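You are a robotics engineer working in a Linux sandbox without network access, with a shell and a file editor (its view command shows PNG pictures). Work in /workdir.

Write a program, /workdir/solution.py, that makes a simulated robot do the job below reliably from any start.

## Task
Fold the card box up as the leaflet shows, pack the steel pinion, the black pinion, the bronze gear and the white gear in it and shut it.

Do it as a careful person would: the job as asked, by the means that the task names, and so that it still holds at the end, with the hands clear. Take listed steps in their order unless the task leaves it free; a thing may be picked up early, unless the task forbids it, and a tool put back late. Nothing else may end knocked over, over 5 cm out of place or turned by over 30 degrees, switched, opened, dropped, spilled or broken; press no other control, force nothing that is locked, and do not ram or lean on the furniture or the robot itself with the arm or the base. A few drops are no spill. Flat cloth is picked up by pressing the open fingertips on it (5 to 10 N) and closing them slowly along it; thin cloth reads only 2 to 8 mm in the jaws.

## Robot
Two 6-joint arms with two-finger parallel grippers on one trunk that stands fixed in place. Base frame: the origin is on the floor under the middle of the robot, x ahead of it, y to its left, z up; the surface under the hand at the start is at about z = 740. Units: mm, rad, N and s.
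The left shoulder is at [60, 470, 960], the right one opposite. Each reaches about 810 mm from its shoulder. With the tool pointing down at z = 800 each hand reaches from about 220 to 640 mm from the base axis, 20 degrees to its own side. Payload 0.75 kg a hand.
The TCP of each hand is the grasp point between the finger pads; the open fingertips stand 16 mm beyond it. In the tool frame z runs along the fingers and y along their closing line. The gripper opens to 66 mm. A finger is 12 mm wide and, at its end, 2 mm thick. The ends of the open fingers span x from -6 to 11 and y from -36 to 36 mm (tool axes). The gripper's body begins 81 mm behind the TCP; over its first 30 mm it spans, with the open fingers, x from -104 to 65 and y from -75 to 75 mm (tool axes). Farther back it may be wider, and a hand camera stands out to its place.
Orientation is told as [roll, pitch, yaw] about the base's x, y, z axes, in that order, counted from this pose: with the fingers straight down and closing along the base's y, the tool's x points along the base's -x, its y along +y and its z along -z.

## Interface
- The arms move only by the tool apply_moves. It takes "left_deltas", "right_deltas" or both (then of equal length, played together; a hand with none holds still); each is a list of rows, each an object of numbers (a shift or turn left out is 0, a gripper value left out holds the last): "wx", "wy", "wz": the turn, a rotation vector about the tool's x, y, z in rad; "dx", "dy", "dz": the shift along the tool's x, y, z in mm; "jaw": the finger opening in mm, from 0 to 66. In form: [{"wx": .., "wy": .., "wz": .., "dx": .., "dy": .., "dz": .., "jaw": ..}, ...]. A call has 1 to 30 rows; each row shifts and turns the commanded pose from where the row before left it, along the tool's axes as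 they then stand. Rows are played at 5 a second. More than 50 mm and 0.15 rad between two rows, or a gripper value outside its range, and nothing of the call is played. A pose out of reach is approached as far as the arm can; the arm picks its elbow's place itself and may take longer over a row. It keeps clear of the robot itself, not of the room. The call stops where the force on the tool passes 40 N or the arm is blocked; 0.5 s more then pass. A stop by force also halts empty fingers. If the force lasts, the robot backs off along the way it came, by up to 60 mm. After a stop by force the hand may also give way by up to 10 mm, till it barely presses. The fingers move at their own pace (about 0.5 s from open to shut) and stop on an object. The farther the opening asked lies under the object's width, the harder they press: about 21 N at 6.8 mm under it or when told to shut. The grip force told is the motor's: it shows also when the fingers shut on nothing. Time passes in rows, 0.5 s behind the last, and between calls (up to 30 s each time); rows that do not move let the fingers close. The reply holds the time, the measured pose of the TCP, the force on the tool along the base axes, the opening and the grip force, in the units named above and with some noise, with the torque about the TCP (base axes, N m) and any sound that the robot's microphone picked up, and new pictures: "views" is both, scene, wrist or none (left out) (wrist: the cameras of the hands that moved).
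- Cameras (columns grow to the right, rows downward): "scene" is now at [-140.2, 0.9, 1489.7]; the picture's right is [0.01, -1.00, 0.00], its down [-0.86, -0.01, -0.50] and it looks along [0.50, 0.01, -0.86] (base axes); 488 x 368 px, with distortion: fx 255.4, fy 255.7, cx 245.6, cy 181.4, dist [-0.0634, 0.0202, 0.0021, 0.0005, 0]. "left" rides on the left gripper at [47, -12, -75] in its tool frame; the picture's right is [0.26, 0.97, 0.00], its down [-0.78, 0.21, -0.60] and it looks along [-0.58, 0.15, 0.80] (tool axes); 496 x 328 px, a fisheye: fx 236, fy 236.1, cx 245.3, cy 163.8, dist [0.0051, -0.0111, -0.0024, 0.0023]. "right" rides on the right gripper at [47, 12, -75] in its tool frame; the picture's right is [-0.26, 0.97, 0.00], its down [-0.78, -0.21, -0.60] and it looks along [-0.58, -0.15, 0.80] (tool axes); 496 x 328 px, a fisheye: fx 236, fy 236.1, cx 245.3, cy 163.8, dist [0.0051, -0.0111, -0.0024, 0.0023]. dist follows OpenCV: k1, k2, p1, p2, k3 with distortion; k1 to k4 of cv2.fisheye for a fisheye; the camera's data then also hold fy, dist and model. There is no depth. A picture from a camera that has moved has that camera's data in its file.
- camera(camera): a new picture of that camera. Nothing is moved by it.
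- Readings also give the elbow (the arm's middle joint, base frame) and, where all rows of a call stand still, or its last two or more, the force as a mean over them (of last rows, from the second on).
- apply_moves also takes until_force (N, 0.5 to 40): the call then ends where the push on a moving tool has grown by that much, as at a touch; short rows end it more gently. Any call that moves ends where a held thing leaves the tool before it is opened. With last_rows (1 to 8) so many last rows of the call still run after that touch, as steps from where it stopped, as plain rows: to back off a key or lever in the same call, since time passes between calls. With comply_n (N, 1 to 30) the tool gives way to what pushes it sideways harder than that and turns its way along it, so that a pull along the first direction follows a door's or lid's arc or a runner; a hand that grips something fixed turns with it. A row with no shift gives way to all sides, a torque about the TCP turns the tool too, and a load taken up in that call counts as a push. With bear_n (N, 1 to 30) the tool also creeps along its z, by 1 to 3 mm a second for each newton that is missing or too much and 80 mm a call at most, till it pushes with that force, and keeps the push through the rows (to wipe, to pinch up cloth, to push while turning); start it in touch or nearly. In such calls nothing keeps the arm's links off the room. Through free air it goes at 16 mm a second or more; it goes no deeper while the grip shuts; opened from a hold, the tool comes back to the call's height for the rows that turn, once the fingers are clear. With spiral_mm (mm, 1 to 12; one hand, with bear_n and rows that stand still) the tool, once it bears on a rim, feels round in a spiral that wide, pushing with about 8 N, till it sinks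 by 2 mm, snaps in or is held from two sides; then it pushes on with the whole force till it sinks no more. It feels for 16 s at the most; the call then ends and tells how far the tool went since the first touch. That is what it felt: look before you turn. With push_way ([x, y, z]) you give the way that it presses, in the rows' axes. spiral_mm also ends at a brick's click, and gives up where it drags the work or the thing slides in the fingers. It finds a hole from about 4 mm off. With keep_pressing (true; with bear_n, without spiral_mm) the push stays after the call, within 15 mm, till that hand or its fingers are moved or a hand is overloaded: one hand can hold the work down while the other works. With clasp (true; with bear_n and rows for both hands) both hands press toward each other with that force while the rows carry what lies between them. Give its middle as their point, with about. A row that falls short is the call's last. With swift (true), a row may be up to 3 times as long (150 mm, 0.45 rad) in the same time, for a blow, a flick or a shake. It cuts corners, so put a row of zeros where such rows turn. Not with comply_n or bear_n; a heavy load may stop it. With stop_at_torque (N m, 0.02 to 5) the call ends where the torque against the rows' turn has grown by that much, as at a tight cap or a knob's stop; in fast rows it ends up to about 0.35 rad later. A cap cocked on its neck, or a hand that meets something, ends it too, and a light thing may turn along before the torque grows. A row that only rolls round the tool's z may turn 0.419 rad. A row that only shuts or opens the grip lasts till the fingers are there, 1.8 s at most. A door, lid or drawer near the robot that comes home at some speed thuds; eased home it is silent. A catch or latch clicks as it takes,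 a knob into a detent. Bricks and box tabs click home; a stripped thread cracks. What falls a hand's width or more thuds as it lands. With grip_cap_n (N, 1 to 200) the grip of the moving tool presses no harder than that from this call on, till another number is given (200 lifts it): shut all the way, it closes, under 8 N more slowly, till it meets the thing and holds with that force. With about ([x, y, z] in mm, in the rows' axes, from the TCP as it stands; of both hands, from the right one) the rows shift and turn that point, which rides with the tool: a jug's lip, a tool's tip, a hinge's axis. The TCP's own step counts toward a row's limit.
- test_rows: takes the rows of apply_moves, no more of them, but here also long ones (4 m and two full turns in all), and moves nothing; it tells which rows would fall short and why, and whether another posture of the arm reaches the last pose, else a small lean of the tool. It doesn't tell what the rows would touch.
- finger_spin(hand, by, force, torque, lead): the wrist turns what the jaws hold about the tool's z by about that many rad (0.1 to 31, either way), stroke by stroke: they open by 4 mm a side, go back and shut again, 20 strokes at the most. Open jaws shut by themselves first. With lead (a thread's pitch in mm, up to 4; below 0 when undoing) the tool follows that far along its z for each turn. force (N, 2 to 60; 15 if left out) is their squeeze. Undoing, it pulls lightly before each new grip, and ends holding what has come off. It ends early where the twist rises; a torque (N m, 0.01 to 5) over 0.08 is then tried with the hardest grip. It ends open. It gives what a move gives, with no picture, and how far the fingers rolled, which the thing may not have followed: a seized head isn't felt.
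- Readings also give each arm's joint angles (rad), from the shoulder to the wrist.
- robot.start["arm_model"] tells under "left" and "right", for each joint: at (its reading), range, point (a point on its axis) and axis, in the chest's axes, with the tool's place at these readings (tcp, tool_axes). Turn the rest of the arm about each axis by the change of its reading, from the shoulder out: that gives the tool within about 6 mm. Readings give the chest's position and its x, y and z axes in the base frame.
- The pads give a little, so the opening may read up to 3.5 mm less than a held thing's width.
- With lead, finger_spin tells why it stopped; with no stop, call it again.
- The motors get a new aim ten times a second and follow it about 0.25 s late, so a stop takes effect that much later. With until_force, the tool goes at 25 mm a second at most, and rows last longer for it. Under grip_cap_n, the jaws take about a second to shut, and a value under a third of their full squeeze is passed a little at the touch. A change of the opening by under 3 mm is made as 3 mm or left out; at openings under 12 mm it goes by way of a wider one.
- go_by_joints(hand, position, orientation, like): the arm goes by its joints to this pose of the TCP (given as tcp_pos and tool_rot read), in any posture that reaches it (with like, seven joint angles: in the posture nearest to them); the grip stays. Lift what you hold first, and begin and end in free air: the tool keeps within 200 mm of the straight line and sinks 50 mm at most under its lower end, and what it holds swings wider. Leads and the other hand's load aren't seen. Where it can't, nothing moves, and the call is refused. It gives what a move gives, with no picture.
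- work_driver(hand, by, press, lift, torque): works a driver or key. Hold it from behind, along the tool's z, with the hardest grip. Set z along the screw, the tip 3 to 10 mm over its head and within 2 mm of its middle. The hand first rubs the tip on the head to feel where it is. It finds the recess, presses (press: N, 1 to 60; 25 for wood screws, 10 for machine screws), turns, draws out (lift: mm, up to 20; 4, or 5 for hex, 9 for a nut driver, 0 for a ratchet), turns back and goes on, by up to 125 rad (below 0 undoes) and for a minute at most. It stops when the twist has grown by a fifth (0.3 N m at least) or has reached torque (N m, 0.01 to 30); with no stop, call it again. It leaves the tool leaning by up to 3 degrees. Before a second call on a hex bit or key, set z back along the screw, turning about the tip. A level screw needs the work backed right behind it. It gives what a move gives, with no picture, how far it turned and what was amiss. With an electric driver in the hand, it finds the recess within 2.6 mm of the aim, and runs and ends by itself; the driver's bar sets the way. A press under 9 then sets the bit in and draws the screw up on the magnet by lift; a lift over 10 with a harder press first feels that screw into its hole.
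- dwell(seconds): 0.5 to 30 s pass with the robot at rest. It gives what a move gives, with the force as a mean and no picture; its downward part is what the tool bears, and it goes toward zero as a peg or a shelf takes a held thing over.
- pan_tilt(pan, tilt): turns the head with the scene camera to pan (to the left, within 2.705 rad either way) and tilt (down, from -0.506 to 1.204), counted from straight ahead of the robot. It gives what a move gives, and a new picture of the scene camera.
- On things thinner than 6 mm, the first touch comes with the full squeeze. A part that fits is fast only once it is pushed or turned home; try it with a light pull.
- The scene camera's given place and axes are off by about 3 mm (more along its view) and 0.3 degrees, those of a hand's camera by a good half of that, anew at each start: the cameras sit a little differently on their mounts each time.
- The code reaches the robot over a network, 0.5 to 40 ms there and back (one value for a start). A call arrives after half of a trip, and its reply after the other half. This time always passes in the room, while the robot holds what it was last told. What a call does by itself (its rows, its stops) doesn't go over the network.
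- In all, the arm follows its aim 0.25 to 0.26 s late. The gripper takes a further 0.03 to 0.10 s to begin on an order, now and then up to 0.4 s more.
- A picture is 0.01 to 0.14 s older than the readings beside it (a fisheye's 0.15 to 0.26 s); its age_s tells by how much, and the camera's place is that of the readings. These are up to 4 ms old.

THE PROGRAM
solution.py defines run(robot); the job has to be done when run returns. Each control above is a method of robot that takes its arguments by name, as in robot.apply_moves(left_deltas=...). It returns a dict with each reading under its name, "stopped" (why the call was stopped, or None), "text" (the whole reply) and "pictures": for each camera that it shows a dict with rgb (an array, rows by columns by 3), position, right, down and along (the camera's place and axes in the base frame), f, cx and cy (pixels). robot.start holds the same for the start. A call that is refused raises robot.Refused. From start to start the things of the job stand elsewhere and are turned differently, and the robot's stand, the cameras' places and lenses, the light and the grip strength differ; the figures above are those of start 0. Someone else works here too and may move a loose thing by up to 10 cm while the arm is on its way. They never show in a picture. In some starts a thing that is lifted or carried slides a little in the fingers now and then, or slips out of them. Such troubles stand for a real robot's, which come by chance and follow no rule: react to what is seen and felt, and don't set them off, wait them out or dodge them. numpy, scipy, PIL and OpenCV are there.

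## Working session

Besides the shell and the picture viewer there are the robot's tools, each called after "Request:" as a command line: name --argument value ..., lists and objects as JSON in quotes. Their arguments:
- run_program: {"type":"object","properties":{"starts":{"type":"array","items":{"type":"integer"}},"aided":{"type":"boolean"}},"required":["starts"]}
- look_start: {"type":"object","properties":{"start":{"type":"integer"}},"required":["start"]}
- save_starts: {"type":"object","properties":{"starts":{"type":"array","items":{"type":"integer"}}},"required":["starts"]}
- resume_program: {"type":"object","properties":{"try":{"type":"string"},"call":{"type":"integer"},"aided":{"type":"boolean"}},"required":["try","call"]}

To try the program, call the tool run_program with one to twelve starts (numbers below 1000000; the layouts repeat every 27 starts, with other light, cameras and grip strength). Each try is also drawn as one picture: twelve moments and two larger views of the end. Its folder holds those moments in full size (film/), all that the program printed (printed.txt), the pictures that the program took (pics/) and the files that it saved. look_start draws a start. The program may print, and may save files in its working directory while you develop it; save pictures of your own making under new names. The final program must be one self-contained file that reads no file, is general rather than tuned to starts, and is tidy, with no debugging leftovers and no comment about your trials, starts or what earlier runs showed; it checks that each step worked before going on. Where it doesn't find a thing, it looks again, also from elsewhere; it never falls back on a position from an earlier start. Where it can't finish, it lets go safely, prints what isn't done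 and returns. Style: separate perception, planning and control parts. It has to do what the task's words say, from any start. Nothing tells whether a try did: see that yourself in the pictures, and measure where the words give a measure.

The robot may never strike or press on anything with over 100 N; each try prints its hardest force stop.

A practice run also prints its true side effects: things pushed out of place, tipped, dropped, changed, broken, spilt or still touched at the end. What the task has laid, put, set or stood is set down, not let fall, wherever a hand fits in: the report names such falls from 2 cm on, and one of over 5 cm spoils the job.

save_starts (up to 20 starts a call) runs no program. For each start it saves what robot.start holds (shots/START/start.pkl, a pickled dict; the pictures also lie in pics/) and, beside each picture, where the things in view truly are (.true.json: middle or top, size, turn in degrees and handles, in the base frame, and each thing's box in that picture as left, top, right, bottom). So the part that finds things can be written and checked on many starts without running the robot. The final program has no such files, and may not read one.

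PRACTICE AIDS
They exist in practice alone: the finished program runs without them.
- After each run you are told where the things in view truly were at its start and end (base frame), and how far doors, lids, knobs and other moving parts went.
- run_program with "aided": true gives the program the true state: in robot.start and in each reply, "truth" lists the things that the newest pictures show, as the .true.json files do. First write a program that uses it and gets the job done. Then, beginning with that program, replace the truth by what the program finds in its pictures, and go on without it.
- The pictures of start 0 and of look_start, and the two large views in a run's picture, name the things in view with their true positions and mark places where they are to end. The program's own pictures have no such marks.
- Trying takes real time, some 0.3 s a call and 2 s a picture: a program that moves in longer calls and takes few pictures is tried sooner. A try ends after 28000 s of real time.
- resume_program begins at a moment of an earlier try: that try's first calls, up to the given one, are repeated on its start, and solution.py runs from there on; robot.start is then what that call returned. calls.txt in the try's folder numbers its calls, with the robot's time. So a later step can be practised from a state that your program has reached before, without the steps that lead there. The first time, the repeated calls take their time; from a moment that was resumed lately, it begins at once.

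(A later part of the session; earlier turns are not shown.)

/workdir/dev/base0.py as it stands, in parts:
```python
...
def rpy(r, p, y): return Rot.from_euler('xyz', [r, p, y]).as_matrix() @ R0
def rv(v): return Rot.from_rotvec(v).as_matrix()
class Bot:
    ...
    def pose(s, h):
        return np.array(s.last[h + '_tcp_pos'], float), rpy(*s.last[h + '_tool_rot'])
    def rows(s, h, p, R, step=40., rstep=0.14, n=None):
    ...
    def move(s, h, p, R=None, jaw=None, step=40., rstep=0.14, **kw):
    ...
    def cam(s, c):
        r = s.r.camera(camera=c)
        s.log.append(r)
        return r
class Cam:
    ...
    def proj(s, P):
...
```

View /workdir/tmp/a.png

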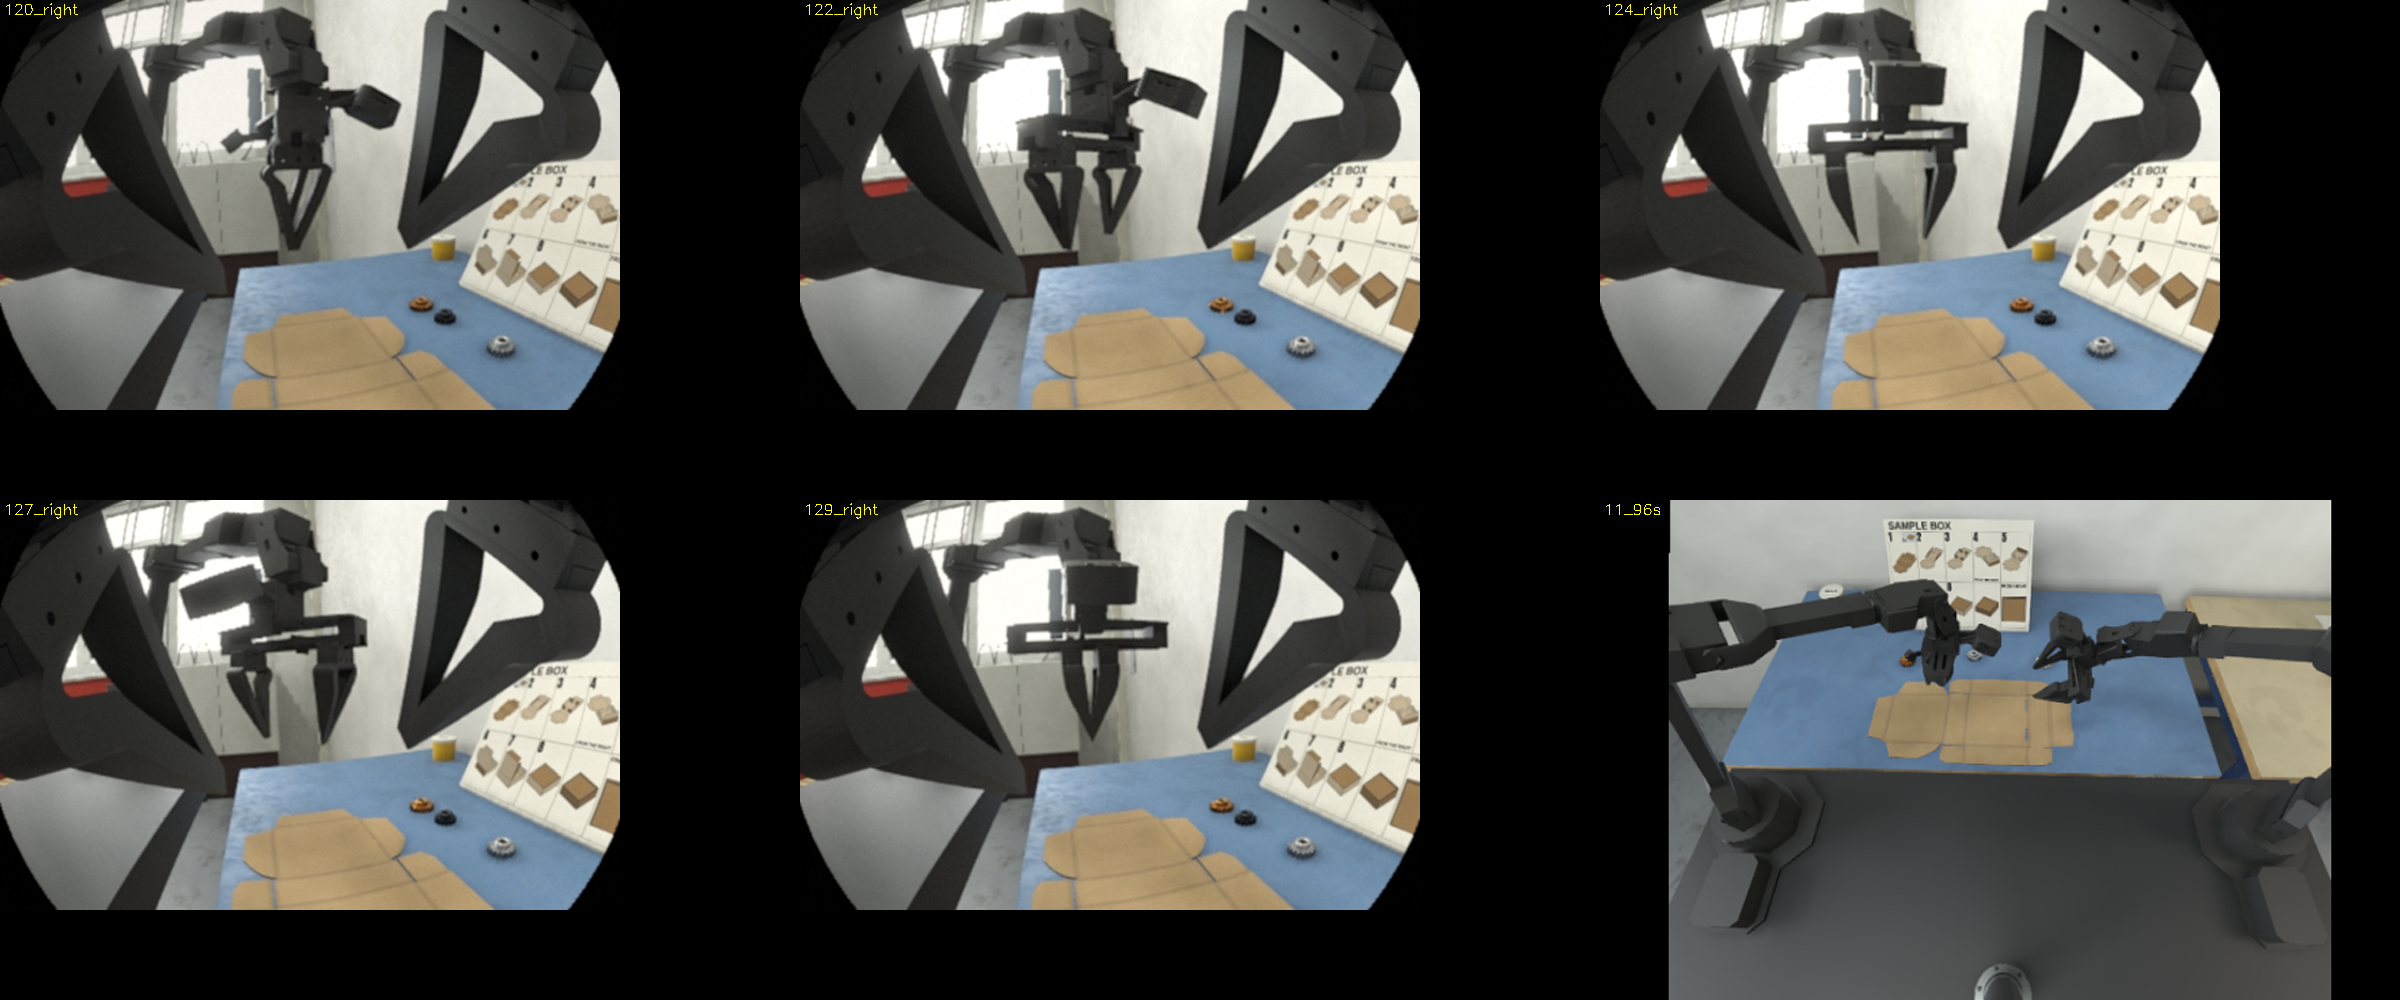

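```bash
cd /workdir; cat > tmp/fit1.py <<'E'
exec(open('/workdir/dev/base0.py').read())
from scipy.optimize import least_squares
from scipy.ndimage import map_coordinates
import sys
HALF=[(0,330),(62,330),(73,290),(77,287),(77,277),(121,262),(121,188),(110,160),(95,146),(77,137),(83,137),(123,137),(133,120),(133,78),(135,78),(135,-78),(133,-78),(133,-120),(123,-137),(83,-137),(77,-141),(77,-193),(0,-193)]
try: HALF=json.load(open('/workdir/tmp/half.json'))
except: pass
def outline(H):
    H=np.array(H,float); return np.vstack([H,(H*[-1,1])[::-1][1:-1]])
def samples(O,step=4):
    P=[];N=[]
    for a,b in zip(O,np.roll(O,-1,0)):
        L=np.linalg.norm(b-a)
        if L<8: continue
        t=(b-a)/L; n=np.array([-t[1],t[0]])
        for s in np.linspace(2.5,L-2.5,max(2,int(L/step))): P.append(a+t*s);N.append(n)
    return np.array(P),np.array(N)
def feat(rgb):
    f=cv2.GaussianBlur(rgb.astype('f4'),(0,0),0.6); s=f.sum(2)+1
    return (f[...,0]-f[...,2])/s, f[...,0]-f[...,2], s/3
def fit(cam,T,O,show=None):
    # cam is corrected in place; T: box pose
    P,N=samples(O); ch,d,v=feat(cam.rgb)
    for rng in (30,20,12,6,4,3):
        W=np.c_[P,np.full(len(P),2.9)]@T[:3,:3].T+T[:3,3]; Nw=np.c_[N,0*P[:,0]]@T[:3,:3].T
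        facing=((cam.p-W)*Nw).sum(1)>0; W[facing,2]-=2.9*0
        uv=cam.proj(W); tv=cam.proj(W+np.cross(Nw,[0,0,1]))-uv; n=np.c_[-tv[:,1],tv[:,0]]; n/=np.linalg.norm(n,axis=1)[:,None]
        n*=np.sign(((cam.proj(W+Nw)-uv)*n).sum(1))[:,None]
        s=np.arange(-rng-3,rng+3.01,0.5); Q=uv[:,None]+s[None,:,None]*n[:,None]
        ok=(Q[...,0]>1).all(1)&(Q[...,0]<cam.rgb.shape[1]-2).all(1)&(Q[...,1]>1).all(1)&(Q[...,1]<cam.rgb.shape[0]-2).all(1)
        C=map_coordinates(ch,[Q[...,1],Q[...,0]],order=1); D=map_coordinates(d,[Q[...,1],Q[...,0]],order=1);V=map_coordinates(v,[Q[...,1],Q[...,0]],order=1)
        g=(D[:,4:-8]-D[:,8:-4]); valid=(C[:,:-12]>0.08)&(C[:,12:]<-0.07)&(V[:,12:]>50)
        sc=np.where(valid,g,0); k=sc.argmax(1); i=np.arange(len(k)); ok&=sc[i,k]>15
        k=np.clip(k,1,g.shape[1]-2); den=g[i,k-1]-2*g[i,k]+g[i,k+1]; off=np.clip(0.5*(g[i,k-1]-g[i,k+1])/np.minimum(den,-1e-6),-1,1)
        m=uv+(s[k+6]+off*0.5)[:,None]*n
        W[facing,2]-=1.8
        p0,Rc=cam.p.copy(),cam.R.copy()
        def res(x):
            cam.p=p0+x[:3]; cam.R=rv(x[3:]/200)@Rc
            return np.r_[((cam.proj(W[ok])-m[ok])*n[ok]).sum(1),x*0.01]
        r=least_squares(res,np.zeros(6),loss='cauchy',f_scale=max(0.5,rng/6)); e=res(r.x)[:-6]
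    return ok.sum(),np.median(abs(e)),m[ok],W[ok]
def boxT(x,y,th):
    T=np.eye(4);T[:3,:3]=rv([0,0,th]);T[:3,3]=[x,y,740];return T
if __name__=='__main__':
    L=pickle.load(open('/workdir/runs/005_start0/log.pkl','rb'))[:-5]
    T=boxT(381.1,27.68,np.radians(-0.525)); O=outline(HALF); out=[]; acc=0;wt=0
    s=3;X,Y=np.meshgrid(np.arange(160,-160,-1/s),np.arange(360,-220,-1/s),indexing='ij'); G=np.stack([X,Y,X*0+2.9],-1)@T[:3,:3].T+T[:3,3]
    for h,r,pic in L:
        c=Cam(pic); p0,Rc=c.p.copy(),c.R.copy()
        n,e,m,W=fit(c,T,O)
        dR=c.R@Rc.T; tcp=np.array(r[h+'_tcp_pos']); tt=c.p+dR@(tcp-p0); Rt=rpy(*r[h+'_tool_rot'])
        print(h,n,'%.2f'%e,'tcp',tcp,'rot',np.array(r[h+'_tool_rot']),'d',tt-tcp,'dR',np.degrees(Rot.from_matrix(dR).as_rotvec()),'in tool',np.degrees(Rt.T@Rot.from_matrix(dR).as_rotvec()))
        out.append((h,r,tt,dR@Rt,n,e))
        uv=c.proj(G).astype('f4'); im=cv2.remap(c.rgb,uv[...,0],uv[...,1],cv2.INTER_CUBIC).astype('f4')
        good=cv2.erode((cv2.GaussianBlur(c.rgb.max(2),(0,0),2)>115).astype('u1'),np.ones((7,7)))
        w=cv2.remap(good.astype('f4'),uv[...,0],uv[...,1],cv2.INTER_LINEAR)*((c.p[2]-743)/np.linalg.norm(G-c.p,axis=-1)**2*100)**6*(1 if h=='right' else 0.3)*(e<0.8)
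        acc=acc+im*w[...,None]; wt=wt+w
    pickle.dump(out,open('/workdir/tmp/fit1.pkl','wb'))
    im=(acc/(wt[...,None]+1e-20))[...,::-1].clip(0,255).astype('u1').copy()
    for Yv in range(-200,360,20): cv2.putText(im,str(Yv),(int((360-Yv)*s)-10,15),0,0.4,(0,255,255)); cv2.line(im,(int((360-Yv)*s),20),(int((360-Yv)*s),30),(0,255,255))
    for Xv in range(-140,160,20): cv2.putText(im,str(Xv),(0,int((160-Xv)*s)),0,0.4,(0,255,255))
    cv2.imwrite('/workdir/tmp/rect.png',im)
    for p in O: cv2.circle(im,(int((360-p[1])*s),int((160-p[0])*s)),2,(0,0,255),-1)
    cv2.imwrite('/workdir/tmp/a.png',im)
E
python3 tmp/fit1.py
```

```text
right 221 0.25 tcp [331.7 -58.4 905.8] rot [0.   0.59 0.  ] d [-1.55  4.85 -6.64] dR [ 0.43 -4.    5.95] in tool [ 2.96 -3.99 -5.18]
right 194 0.17 tcp [350.3 -96.7 851.2] rot [0.  0.6 0. ] d [-0.76  2.04 -5.31] dR [ 0.51 -3.61  6.73] in tool [ 3.4  -3.6  -5.83]
right 109 0.24 tcp [401.9 -59.  855.7] rot [0.01 0.5  0.  ] d [-3.11  4.75 -4.7 ] dR [ 0.64 -4.73  5.98] in tool [ 2.31 -4.69 -5.59]
right 182 0.14 tcp [291.  -44.5 820.2] rot [-0.02  0.31  0.  ] d [ 1.13  2.05 -4.39] dR [-0.05 -3.7   7.95] in tool [ 2.5  -3.86 -7.47]
right 268 0.27 tcp [300.6  37.5 855. ] rot [ 0.3  0.3 -0. ] d [-1.72  0.81 -6.34] dR [-0.14 -5.85  6.96] in tool [ 2.17 -3.66 -8.04]
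right 140 0.22 tcp [379.2  59.4 864. ] rot [0.5  0.29 0.  ] d [-2.63  0.24 -5.71] dR [-0.86 -6.49  6.02] in tool [ 2.58 -3.03 -7.96]
right 96 0.21 tcp [380.3 -60.3 827.1] rot [-0.02  0.01 -0.  ] d [-1.24 14.69  7.01] dR [-3.7  -2.17  6.11] in tool [ 3.78 -2.27 -6.02]
right 188 0.13 tcp [ 378.1 -101.   809. ] rot [0.   0.02 1.  ] d [0.99 3.25 1.56] dR [-1.95 -2.71  8.62] in tool [ 3.51  0.2  -8.55]
right 197 0.22 tcp [381.3 -60.1 824.8] rot [-0.   -0.01  1.57] d [0.45 4.38 1.08] dR [-2.25 -3.13  8.36] in tool [ 3.06  2.22 -8.39]
right 68 0.82 tcp [377.4 -21.9 806.6] rot [ 0.02 -0.38  1.57] d [ 79.94 -43.31 -58.13] dR [7.55 3.67 9.38] in tool [-6.88 -7.41 -7.5 ]
right 186 0.23 tcp [421.1 -39.5 824.5] rot [-0.01 -0.01  2.29] d [1.28 3.61 0.98] dR [-2.55 -3.18  8.07] in tool [ 0.65  3.95 -8.11]
right 171 0.20 tcp [329.6 -61.7 818.4] rot [-0.01  0.02  0.51] d [2.76 5.24 3.08] dR [-1.54 -2.23  8.52] in tool [ 2.63 -1.3  -8.45]
right 125 0.18 tcp [380.1 -27.7 826.2] rot [ 0.01  0.   -0.79] d [3.14 5.45 1.1 ] dR [-1.98 -3.34  7.88] in tool [-0.97 -3.69 -7.92]
right 102 0.08 tcp [376.6  -1.1 807.3] rot [0.38 0.02 0.  ] d [-5.25 -5.23  0.28] dR [-1.75 -5.58  7.86] in tool [ 1.89 -2.27 -9.34]
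right 113 0.07 tcp [376.4  -0.2 807.4] rot [0.78 0.02 0.  ] d [  1.5    3.65 -10.39] dR [-1.91 -6.53  7.67] in tool [  2.07   0.76 -10.01]
right 218 0.24 tcp [331.4 -60.  904.6] rot [0.01 0.59 0.01] d [-1.72  4.63 -6.98] dR [ 0.5  -4.06  5.98] in tool [ 2.97 -3.99 -5.27]
left 224 0.31 tcp [330.9 161.4 902.8] rot [-0.01  0.59 -0.01] d [3.37 7.97 1.55] dR [ 2.78  0.54 -0.35] in tool [-2.5   0.55 -1.26]
left 180 0.37 tcp [351.3 247.2 848.4] rot [-0.    0.61 -0.  ] d [2.78 5.93 1.58] dR [ 2.66  1.21 -0.61] in tool [-2.53  1.21 -1.02]
left 121 0.34 tcp [399.4 229.7 853.4] rot [-0.01  0.5  -0.01] d [ 3.81 -0.15  0.18] dR [4.53 1.56 0.34] in tool [-3.79  1.57 -2.48]
left 172 0.40 tcp [289.  240.5 825.9] rot [0.01 0.32 0.  ] d [3.13 5.55 1.07] dR [ 2.74  0.92 -0.79] in tool [-2.86  0.92 -0.1 ]
left 162 0.47 tcp [328.3 296.9 833. ] rot [-0.01  0.49 -0.01] d [2.91 3.87 2.26] dR [ 2.99  1.47 -0.95] in tool [-3.08  1.49 -0.58]
left 245 0.28 tcp [297.7  42.8 854.1] rot [-0.29  0.3  -0.  ] d [-1.18  7.03 -3.12] dR [ 2.6   0.09 -0.67] in tool [-2.68  0.05 -0.14]
left 163 0.21 tcp [378.1   1.6 863.7] rot [-0.5   0.3  -0.01] d [-4.59  5.32 -3.59] dR [ 2.79  0.04 -0.37] in tool [-2.77 -0.18 -0.44]
left 135 0.21 tcp [380.1 100.7 828. ] rot [0.01 0.02 0.  ] d [ 6.64  4.45 -0.96] dR [2.8  0.44 1.21] in tool [-2.78  0.45 -1.25]
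left 200 0.28 tcp [377.9 201.2 810.3] rot [-0.01  0.02 -1.  ] d [5.59 5.29 0.44] dR [ 1.92  1.16 -0.19] in tool [-0.08  2.24  0.18]
left 206 0.37 tcp [380.2 160.7 823.7] rot [ 0.01 -0.01 -1.57] d [1.88 4.29 0.44] dR [ 2.4  -0.14  0.61] in tool [-0.15  2.4  -0.59]
left 144 0.17 tcp [380.9  62.8 823.6] rot [ 0.   -0.39 -1.57] d [ 0.46  5.15 -2.02] dR [ 2.    1.22 -0.28] in tool [ 1.23  2.01 -0.2 ]
left 168 0.25 tcp [421.  101.3 823.6] rot [ 0.01  0.   -2.29] d [ 6.05  2.79 -0.45] dR [2.5  0.72 0.41] in tool [ 2.2  1.4 -0.4]
left 199 0.21 tcp [330.9 161.9 822.4] rot [ 0.01  0.02 -0.51] d [ 0.84  5.31 -1.52] dR [ 2.45 -0.92  0.16] in tool [-2.58  0.38 -0.2 ]
left 171 0.37 tcp [379.8 129.8 825. ] rot [-0.01  0.    0.8 ] d [1.52 4.59 0.9 ] dR [2.33 0.2  0.26] in tool [-1.77 -1.53 -0.24]
left 129 0.24 tcp [378.5 101.3 810.9] rot [-0.39  0.01  0.  ] d [-1.16  2.92 -3.78] dR [ 1.86  1.07 -0.69] in tool [-1.86  1.24  0.21]
left 109 0.14 tcp [379.9  99.1 816.7] rot [-0.79  0.   -0.  ] d [-5.46 -3.83 -1.55] dR [ 0.47  1.73 -1.49] in tool [-0.46  2.28 -0.19]
left 226 0.32 tcp [331.1 160.5 904.5] rot [-0.01  0.59  0.  ] d [3.37 7.72 1.67] dR [ 2.77  0.56 -0.34] in tool [-2.48  0.55 -1.27]
```

View /workdir/tmp/a.png

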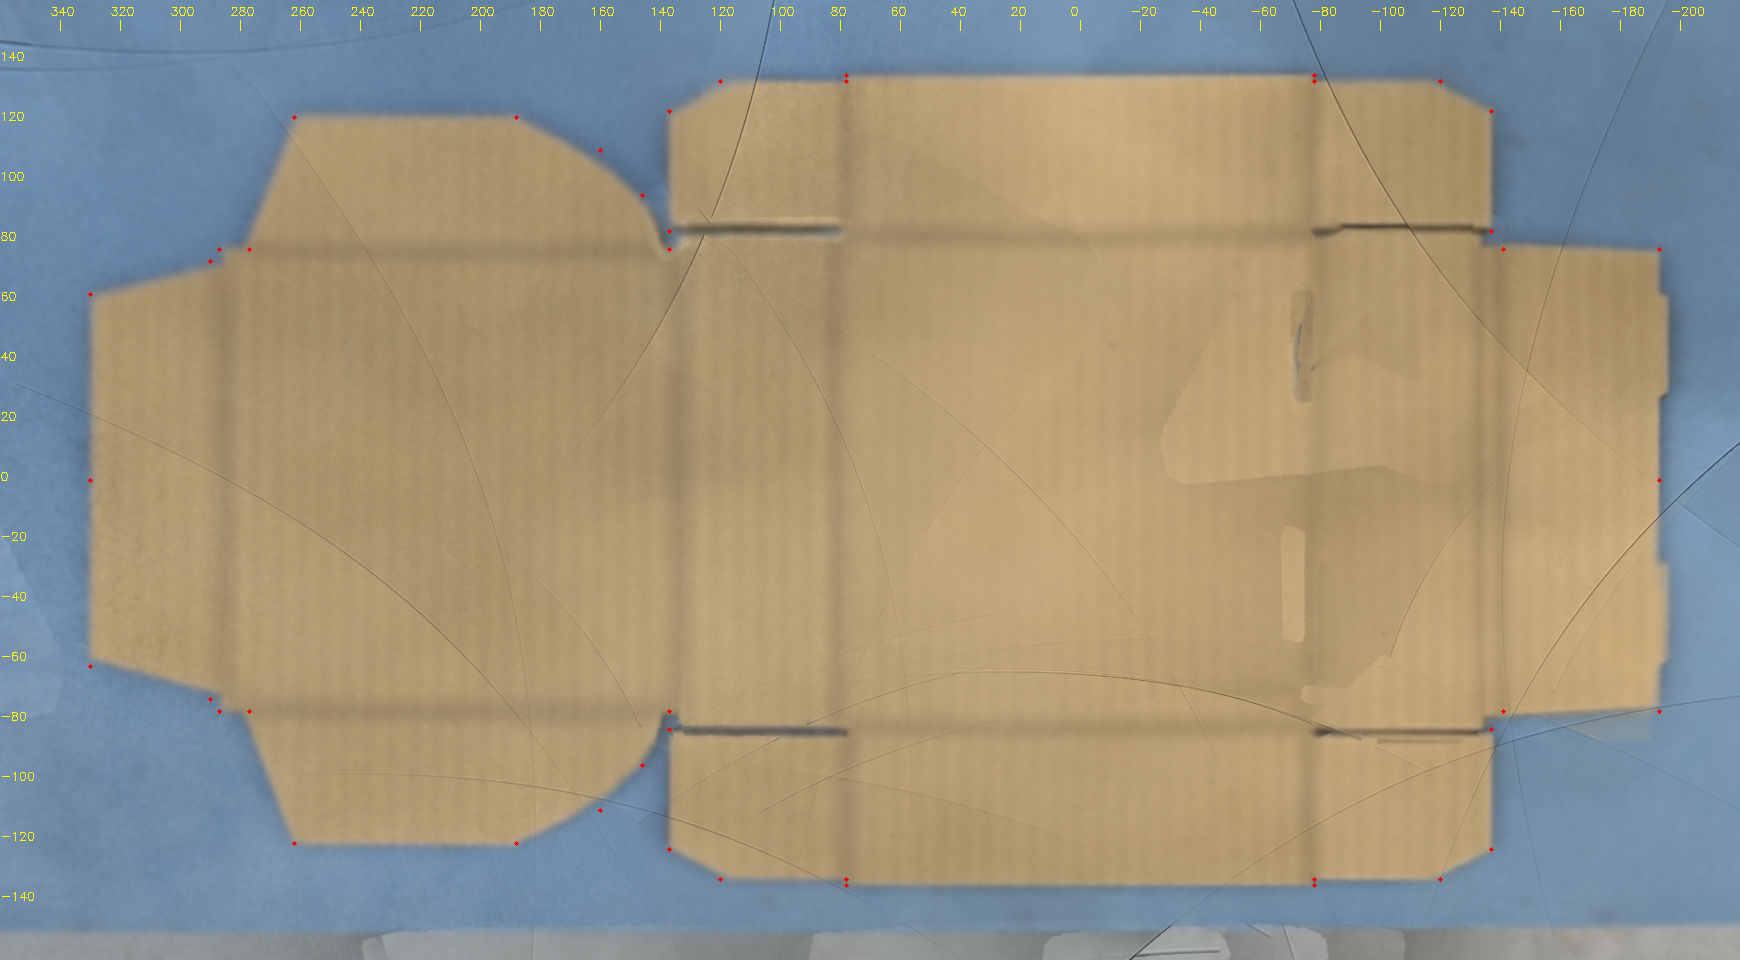

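```bash
cd /workdir; python3 - <<'E'
import cv2,numpy as np,json
im=cv2.imread('tmp/rect.png'); s=3
def crop(Y0,Y1,X0,X1,k=3):
    c=cv2.resize(im[int((160-X0)*s):int((160-X1)*s),int((360-Y0)*s):int((360-Y1)*s)],None,fx=k,fy=k,interpolation=cv2.INTER_CUBIC)
    for Y in range(Y0,Y1,-10): cv2.line(c,((Y0-Y)*s*k,0),((Y0-Y)*s*k,2000),(0,0,0),1); cv2.putText(c,str(Y),((Y0-Y)*s*k+2,12),0,0.45,(0,255,255))
    for X in range(X0,X1,-10): cv2.line(c,(0,(X0-X)*s*k),(2000,(X0-X)*s*k),(0,0,0),1); cv2.putText(c,str(X),(0,(X0-X)*s*k-2),0,0.45,(0,255,255))
    return c
cv2.imwrite('tmp/a.png',np.hstack([crop(200,110,-70,-140),crop(-110,-200,-70,-140)]))
E
cat > tmp/fk.py <<'E'
exec(open('/workdir/dev/base0.py').read())
from scipy.optimize import least_squares
def fk(h,q,geo=None):
    # q: six angles (reading without the dummy third)
    sg=1 if h=='right' else -1
    g=geo if geo is not None else GEO
    R=rv([0,0,sg*q[0]]); p=np.array([60.,-sg*470.,960.]); F=[(p.copy(),sg*R[:,2])]
    F.append((p.copy(),R[:,1].copy())); R=R@rv([0,q[1],0]); p=p+R@[g[0],0,g[1]]
    F.append((p.copy(),R[:,1].copy())); R=R@rv([0,q[2]-np.pi/2+g[4],0]); p=p+R@[g[2],0,0]
    F.append((p.copy(),sg*R[:,0].copy())); R=R@rv([sg*q[3],0,0])
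    F.append((p.copy(),R[:,1].copy())); R=R@rv([0,q[4],0])
    F.append((p.copy(),sg*R[:,0].copy())); R=R@rv([sg*q[5],0,0]); p=p+R@[g[3],0,g[5]]
    return p,R@np.array([[0,0,1],[0,1,0],[-1,0,0.]]),F
GEO=[60,300,300,200,0,0]
if __name__=='__main__':
    D=pickle.load(open('/workdir/tmp/fit1.pkl','rb'))
    def res(g):
        o=[]
        for h,r,*_ in D:
            q=np.delete(r[h+'_joint angles'],2); p,R,F=fk(h,q,g)
            o+=list(p-r[h+'_tcp_pos'])+list(200*Rot.from_matrix(R@rpy(*r[h+'_tool_rot']).T).as_rotvec())
        return np.array(o)
    print(res(GEO).reshape(-1,6)[[0,7,20,25]])
    r=least_squares(res,GEO); print(r.x,np.sqrt((r.fun.reshape(-1,6)**2).mean(0)))
E
python3 tmp/fk.py
```

```text
[[ 0.3  -0.1  -0.64  0.04  0.12  0.28]
 [ 0.28  0.07 -0.32 -0.18  0.15  0.41]
 [ 0.43 -0.51 -0.29 -0.27  0.08  0.32]
 [ 0.69 -0.15 -0.21  0.04 -0.06 -0.23]]
[ 59.47 300.02 300.   199.92  -0.     0.1 ] [0.27 0.28 0.36 0.19 0.2  0.26]
```

View /workdir/tmp/a.png

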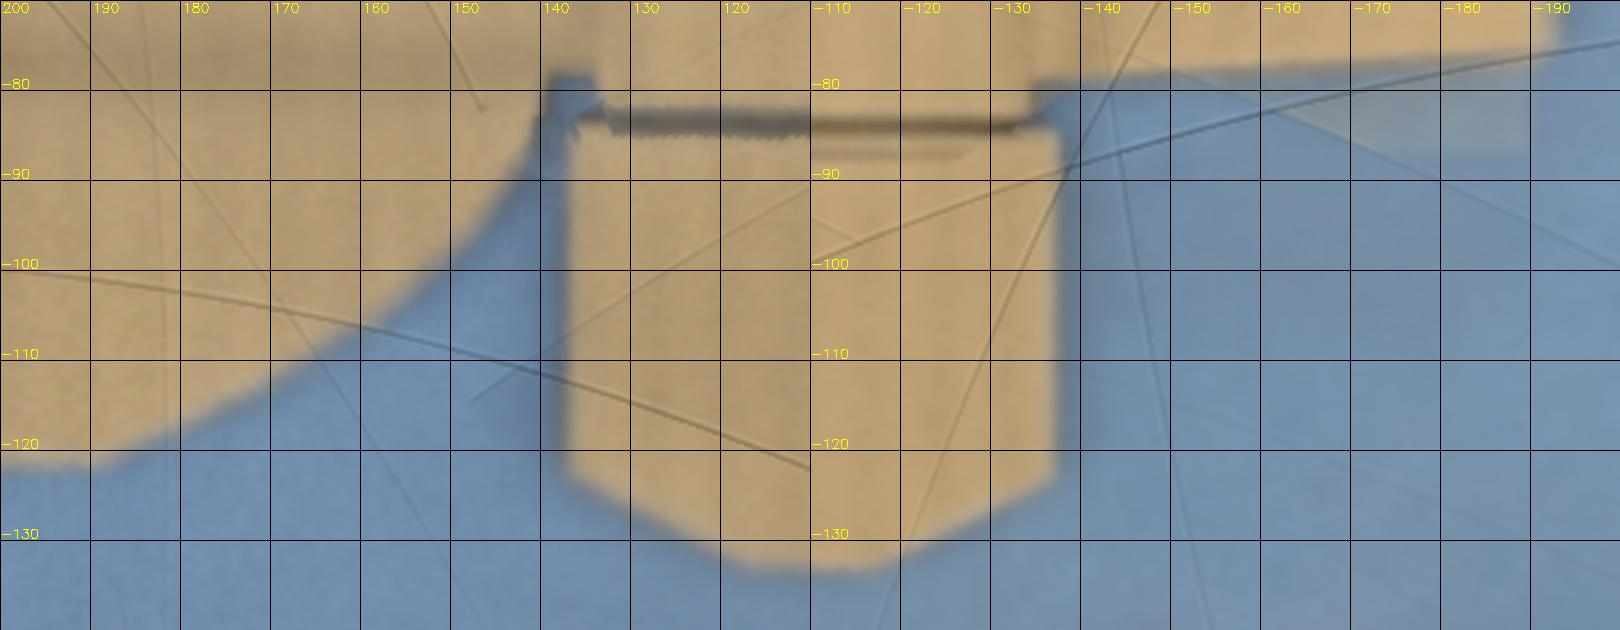

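```bash
cd /workdir; python3 - <<'E'
import json
json.dump([(0,330),(60.5,330),(72,287.4),(77,287.4),(77,277.5),(121.3,262),(121.3,189),(117,179),(112,169),(106,159),(100,151.5),(93,145.5),(86,141),(77,138.5),(84.5,137),(122.5,137),(133,118),(133,78),(135,78),(135,-78),(133,-78),(133,-118),(122.5,-137),(84.5,-137),(78.5,-137),(76.3,-193),(61,-193),(60,-196),(29,-196),(28,-193),(0,-193)],open('/workdir/tmp/half.json','w'))
E
cat > tmp/fit2.py <<'E'
__name__='x'
exec(open('/workdir/tmp/fit1.py').read()); exec(open('/workdir/tmp/fk.py').read())
GEO=[59.5,300,300,200,0,0]
L=pickle.load(open('/workdir/runs/005_start0/log.pkl','rb'))[:-5]
T=boxT(381.1,27.68,np.radians(-0.525)); O=outline(HALF)
for hand,init in (('right',[0,-4,7]),('left',[2.5,0.5,0])):
    D=[]
    for h,r,pic in L:
        if h!=hand: continue
        c=Cam(pic); tcp=np.array(r[h+'_tcp_pos']); Rt=rpy(*r[h+'_tool_rot']); mp=Rt.T@(c.p-tcp); mR=Rt.T@c.R
        dR=rv(np.radians(init)); c.p=tcp+dR@(c.p-tcp); c.R=dR@c.R
        n,e,m,W=fit(c,T,O)
        if e>0.5: continue
        # information matrix
        def pr(x):
            c2=Cam(pic); c2.p=c.p+x[:3]; c2.R=rv(x[3:])@c.R; return c2.proj(W)
        u0=pr(np.zeros(6)); 
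        D.append(dict(q=np.delete(r[h+'_joint angles'],2),mp=mp,mR=mR,p=c.p,R=c.R,tcp=tcp,Rt=Rt,n=n,F=np.array(r[h+'_ft_force'])))
        dR=c.R@(Rt@mR).T
        print(n,'%.2f'%e,tcp,D[-1]['q'],'d',c.p-dR@Rt@mp-tcp,np.degrees(Rot.from_matrix(dR).as_rotvec()))
    D=[d for d in D if d['n']>130]
    def model(x,d,mode):
        q=d['q']; p,R,F=fk(hand,q)
        com=p-R[:,2]*110
        tau=np.array([np.cross(com-a,[0,0,-1.])@b for a,b in F])/300
        dq=x[:6]+(x[6:12]*tau if mode>0 else 0)
        p2,R2,_=fk(hand,q+dq/100)
        p2=d['tcp']+p2-p; R2=R2@R.T@d['Rt']
        if mode>1: p2=p2+R2@x[12:15]; R2=R2@rv(x[15:18]/100)
        if mode>2: p2=p2+x[18:21]
        return p2,R2
    for mode in range(4):
        def res(x):
            o=[]
            for d in D:
                p,R=model(x,d,mode); Rm=d['R']@d['mR'].T
                o+=list(p-(d['p']-Rm@d['mp']))+list(100*Rot.from_matrix(R@Rm.T).as_rotvec())
            return np.r_[o,x*0.02]
        r=least_squares(res,np.zeros(21)); print(mode,r.x,'rms',np.sqrt((r.fun[:-21].reshape(-1,6)**2).mean(0)))
    print(r.fun[:-21].reshape(-1,6))
E
python3 tmp/fit2.py
```

```text
218 0.26 [331.7 -58.4 905.8] [0.82 0.85 0.86 0.44 1.84 0.85] d [-1.13  4.81 -6.46] [ 0.39 -3.89  5.91]
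192 0.16 [350.3 -96.7 851.2] [0.75 0.85 1.04 0.4  1.7  0.7 ] d [ 0.04  0.58 -5.41] [ 0.67 -3.38  6.72]
109 0.23 [401.9 -59.  855.7] [0.75 1.17 0.37 0.36 1.95 0.83] d [-0.28  4.32 -4.54] [ 0.25 -3.75  5.74]
181 0.14 [291.  -44.5 820.2] [0.97 0.75 1.26 0.25 1.33 0.89] d [ 1.14  2.07 -4.47] [-0.05 -3.71  7.97]
266 0.21 [300.6  37.5 855. ] [0.99 0.78 1.11 0.44 1.19 0.88] d [-1.28  1.1  -5.98] [-0.24 -5.69  6.93]
138 0.16 [379.2  59.4 864. ] [0.86 0.93 0.85 0.58 1.2  0.77] d [-2.73  0.43 -5.86] [-0.88 -6.54  5.99]
95 0.10 [380.3 -60.3 827.1] [0.91 0.74 1.22 0.   1.2  0.91] d [2.1  9.14 5.33] [-2.51 -1.87  7.32]
187 0.12 [ 378.1 -101.   809. ] [ 0.86  0.67  1.43  0.    1.07 -0.14] d [0.5  3.18 1.39] [-1.97 -2.87  8.66]
195 0.16 [381.3 -60.1 824.8] [ 0.9   0.73  1.25  0.    1.15 -0.67] d [0.06 4.38 0.9 ] [-2.24 -3.25  8.35]
146 0.11 [377.4 -21.9 806.6] [ 0.86  0.7   1.43  0.37  0.77 -0.94] d [-3.1   0.5  -1.13] [-2.03 -5.05  8.29]
184 0.18 [421.1 -39.5 824.5] [ 0.87  0.89  0.95  0.01  1.3  -1.42] d [1.1  3.45 1.03] [-2.53 -3.24  8.06]
168 0.13 [329.6 -61.7 818.4] [0.99 0.66 1.41 0.   1.1  0.48] d [1.88 4.65 2.08] [-1.55 -2.6   8.53]
125 0.18 [380.1 -27.7 826.2] [0.94 0.82 1.08 0.   1.24 1.74] d [4.46 5.85 0.88] [-2.22 -3.01  7.58]
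111 0.10 [376.6  -1.1 807.3] [0.89 0.74 1.34 0.35 0.8  0.68] d [-3.26  3.07 -1.35] [-1.96 -5.68  7.75]
117 0.07 [376.4  -0.2 807.4] [ 0.8   0.7   1.62  1.21  0.56 -0.18] d [-12.49  -2.7   -2.89] [-2.86 -6.75  6.28]
216 0.26 [331.4 -60.  904.6] [0.82 0.84 0.88 0.44 1.82 0.83] d [-1.51  4.64 -6.82] [ 0.45 -3.99  5.92]
0 [ 2.76 -0.28  0.45 -7.08 -2.3  -8.82  0.    0.    0.    0.    0.    0.    0.    0.    0.    0.    0.    0.    0.    0.    0.  ] rms [0.76 1.96 0.85 0.91 0.68 0.21]
1 [ 2.75 -0.99  0.27 -7.06 -1.9  -8.83  0.    0.43  0.03 -0.03  7.39  0.    0.    0.    0.    0.    0.    0.    0.    0.    0.  ] rms [1.15 1.47 0.84 0.84 0.67 0.27]
2 [ 2.94  0.7  -0.44 -7.78 -2.75 -7.42  0.   -0.07  0.71 -2.82 -2.39 -0.    0.9   0.97 -4.13 -0.5   0.19 -1.19  0.    0.    0.  ] rms [1.17 1.13 0.81 0.54 0.74 0.27]
3 [ 1.12  9.96 -6.14 -7.55 -4.37 -3.86  0.   -3.53  6.32 -0.59  2.42 -0.    0.21 -0.63  0.14 -0.1  -0.18 -6.92 -8.71  5.05 19.64] rms [0.8  0.67 0.77 0.46 0.43 0.6 ]
[[ 1.19 -1.04  0.12  0.78  0.44 -0.73]
 [-0.59  0.25 -0.43  0.19 -0.21 -0.67]
 [-0.41  0.01  1.73  0.15  0.16 -0.01]
 [-0.2   0.57  0.85 -0.56  0.16 -0.21]
 [-0.24  0.84 -0.7  -0.71  0.17 -0.75]
 [ 0.09  0.29 -0.31  0.03 -0.05  0.83]
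 [ 0.73 -0.66  0.02  0.23  0.01  0.59]
 [-0.52  1.09 -0.71 -0.49 -0.5  -0.28]
 [-0.36 -0.07  0.22  0.32 -0.22  0.06]
 [-1.25 -0.25 -1.16 -0.06 -1.07  0.87]
 [ 1.56 -1.02  0.37  0.65  0.56 -0.69]]
223 0.22 [330.9 161.4 902.8] [0.68 0.57 1.38 0.36 1.67 0.62] d [3.53 7.57 1.83] [ 2.91  0.59 -0.35]
175 0.24 [351.3 247.2 848.4] [0.5  0.57 1.59 0.28 1.53 0.41] d [2.65 5.63 1.82] [ 2.8   1.18 -0.64]
116 0.25 [399.4 229.7 853.4] [0.5  0.65 1.39 0.24 1.55 0.43] d [3.77 3.2  0.86] [3.33 1.47 0.1 ]
168 0.25 [289.  240.5 825.9] [0.67 0.34 2.   0.22 1.07 0.54] d [2.85 6.46 0.95] [ 2.37  0.92 -0.66]
162 0.26 [328.3 296.9 833. ] [0.44 0.42 1.88 0.22 1.29 0.33] d [1.73 4.27 1.84] [ 2.77  1.21 -0.73]
239 0.26 [297.7  42.8 854.1] [0.9  0.56 1.52 0.48 1.06 0.7 ] d [-0.8   7.11 -2.71] [ 2.52  0.24 -0.61]
168 0.14 [378.1   1.6 863.7] [0.79 0.74 1.2  0.62 1.1  0.6 ] d [-2.49  4.49 -3.24] [ 2.76  0.64 -0.46]
135 0.16 [380.1 100.7 828. ] [0.85 0.64 1.41 0.   1.11 0.85] d [ 5.57  4.71 -0.49] [2.67 0.3  1.03]
202 0.26 [377.9 201.2 810.3] [ 0.7   0.47  1.79  0.    0.91 -0.3 ] d [3.32 4.86 0.22] [2.02 0.6  0.03]
198 0.22 [380.2 160.7 823.7] [ 0.77  0.5   1.67 -0.    0.96 -0.8 ] d [2.72 4.36 0.38] [2.33 0.02 0.48]
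140 0.12 [380.9  62.8 823.6] [ 0.8   0.58  1.59  0.41  0.72 -1.04] d [ 0.95  4.9  -2.03] [ 1.94  1.34 -0.35]
163 0.17 [421.  101.3 823.6] [ 0.8   0.71  1.28 -0.    1.14 -1.5 ] d [ 5.68  2.81 -0.21] [2.48 0.61 0.46]
197 0.12 [330.9 161.9 822.4] [0.85 0.43 1.81 0.   0.92 0.34] d [ 2.85  5.58 -0.32] [ 2.22 -0.21  0.01]
166 0.21 [379.8 129.8 825. ] [0.82 0.56 1.56 0.   1.01 1.61] d [1.83 4.59 0.87] [2.35 0.29 0.32]
122 0.16 [378.5 101.3 810.9] [0.74 0.54 1.73 0.48 0.67 0.39] d [-1.89  2.32 -3.36] [ 1.88  1.07 -0.53]
106 0.07 [379.9  99.1 816.7] [ 0.62  0.53  1.92  1.36  0.64 -0.52] d [-5.11 -3.81 -1.12] [ 0.43  1.95 -1.52]
225 0.24 [331.1 160.5 904.5] [0.68 0.57 1.38 0.37 1.67 0.63] d [3.52 7.32 1.94] [ 2.9   0.62 -0.32]
0 [-0.03  1.44 -2.6  -3.41  4.43  2.43  0.    0.    0.    0.    0.    0.    0.    0.    0.    0.    0.    0.    0.    0.    0.  ] rms [1.36 1.55 0.57 0.37 0.52 0.41]
1 [-0.03  2.16 -3.01 -3.28  4.49  2.41 -0.   -0.46  0.43  2.69 -0.21  0.    0.    0.    0.    0.    0.    0.    0.    0.    0.  ] rms [1.4  1.5  0.56 0.35 0.49 0.44]
2 [ 0.18  3.64 -2.97 -3.32  4.   -5.84 -0.   -0.92  0.22 -2.92 -1.65 -0.    0.76  1.4  -3.18 -0.01 -0.29 -8.3   0.    0.    0.  ] rms [1.2  1.19 0.56 0.42 0.46 0.39]
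3 [ 1.52 -2.71  1.62 -3.02  3.73 -3.25  0.    0.66 -0.58  0.51 -2.1   0.    0.81  0.95 -2.61  0.14 -0.09 -6.89 10.9  -1.21 -7.64] rms [1.06 0.61 0.57 0.39 0.48 0.42]
[[-0.39 -0.87 -0.33  0.71 -0.22 -0.22]
 [ 0.12 -0.41  0.81  0.44 -0.27  0.06]
 [-0.62 -0.02 -0.25  0.12 -0.4   0.46]
 [ 0.27  0.71  0.2  -0.23 -0.08  0.38]
 [ 1.39 -0.04  0.76 -0.13  0.73  0.01]
 [ 1.27  0.55 -0.15 -0.62  0.77 -0.63]
 [-2.66  0.6   0.92 -0.55 -0.69 -1.03]
 [ 0.1   0.02 -0.13  0.24 -0.27  0.2 ]
 [ 1.43  0.41 -0.4  -0.18  0.53 -0.36]
 [-0.37 -1.34 -0.92 -0.23 -0.19 -0.45]
 [-1.21  0.58  0.47 -0.06 -0.72  0.12]
 [ 0.82  0.66  0.34 -0.07  0.44  0.29]
 [ 0.29 -0.23 -0.82 -0.08 -0.5   0.02]
 [-0.44 -0.61 -0.49  0.71 -0.23 -0.28]]
```

```bash
cd /workdir; cat > dev/kin.py <<'E'
def fk(h, q):
    sg = 1 if h == 'right' else -1
    R = rv([0, 0, sg * q[0]]); p = np.array([60., -sg * 470., 960.]); F = [(p, sg * R[:, 2])]
    F.append((p, R[:, 1])); R = R @ rv([0, q[1], 0]); p = p + R @ [59.5, 0, 300]
    F.append((p, R[:, 1])); R = R @ rv([0, q[2] - np.pi / 2, 0]); p = p + R @ [300, 0, 0]
    F.append((p, sg * R[:, 0])); R = R @ rv([sg * q[3], 0, 0])
    F.append((p, R[:, 1])); R = R @ rv([0, q[4], 0])
    F.append((p, sg * R[:, 0])); R = R @ rv([sg * q[5], 0, 0]); p = p + R @ [200, 0, 0]
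    return p, R @ np.array([[0, 0, 1], [0, 1, 0], [-1, 0, 0.]]), F
def ik(h, p, R):
    sg = 1 if h == 'right' else -1
    w = p - 200 * R[:, 2] - [60, -sg * 470, 960]
    a = np.arctan2(w[1], w[0]); r = np.hypot(w[0], w[1]); d = np.linalg.norm(w)
    L1 = np.hypot(59.5, 300); L2 = 300.
    c = (L1 * L1 + d * d - L2 * L2) / (2 * L1 * d)
    if abs(c) > 1: return None
    e1 = np.arctan2(w[2], r) + np.arccos(c)
    e2 = np.arctan2(w[2] - L1 * np.sin(e1), r - L1 * np.cos(e1))
    q1 = np.arctan2(300, 59.5) - e1; q2 = -e2 - q1 + np.pi / 2
    M = (rv([0, 0, a]) @ rv([0, -e2, 0])).T @ R @ np.array([[0, 0, 1], [0, 1, 0], [-1, 0, 0.]]).T
    q4 = np.arccos(np.clip(M[0, 0], -1, 1)); q3 = np.arctan2(M[1, 0], -M[2, 0]); q5 = np.arctan2(M[0, 1], M[0, 2])
    return np.array([sg * a, q1, q2, sg * q3, q4, sg * q5])
E
cat > dev/e1.py <<'E'
def run(robot):
    b = Bot(robot); L=[]; rng=np.random.default_rng(1)
    import io,contextlib
    for h,o,sg in (('right','left',-1),('left','right',1)):
      with contextlib.redirect_stdout(io.StringIO()):
        b.move(o, [330, -sg*420, 1000], rpy(0, 0, 0))
        n=0
        while n<70:
            if n%5==0:
                p=np.array([rng.uniform(260,500),sg*rng.uniform(-80,250),rng.uniform(800,900)]); R=rpy(-sg*rng.uniform(-0.2,0.7),rng.uniform(-0.6,0.6),-sg*rng.uniform(0,1.57)*0)@rv([0,0,sg*rng.uniform(0,1.57)])
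            else:
                s=[0,20,5,10,3][n%5]; p=b.cmd[h][0]+rng.normal(size=3)*s; R=b.cmd[h][1]@rv(rng.normal(size=3)*s/300)
            q=ik(h,p,R)
            if q is None or q[2]<0.45 or q[4]<0.4 or q[4]>2 or p[2]<790: continue
            r=b.move(h,p,R); n+=1
            q1=np.delete(r[h+'_joint angles'],2); a=b.pose(h); F=r[h+'_ft_force']; tq=r[h+'_torque']
            if n%5==1: r=b.move(h,p,R)
            L.append((h,q,q1,np.delete(r[h+'_joint angles'],2),a,F,tq,'reach' in r['text']))
    pickle.dump(L, open('log.pkl', 'wb'))
E
cat dev/base0.py dev/kin.py dev/e1.py > solution.py; python3 - <<'E'
exec(open('/workdir/solution.py').read())
for h in ('left','right'):
    q=np.array([.8,.6,1.2,.4,1.1,-.7]); print(ik(h,*fk(h,q)[:2]))
E
```

```text
[ 0.8  0.6  1.2  0.4  1.1 -0.7]
[ 0.8  0.6  1.2  0.4  1.1 -0.7]
```

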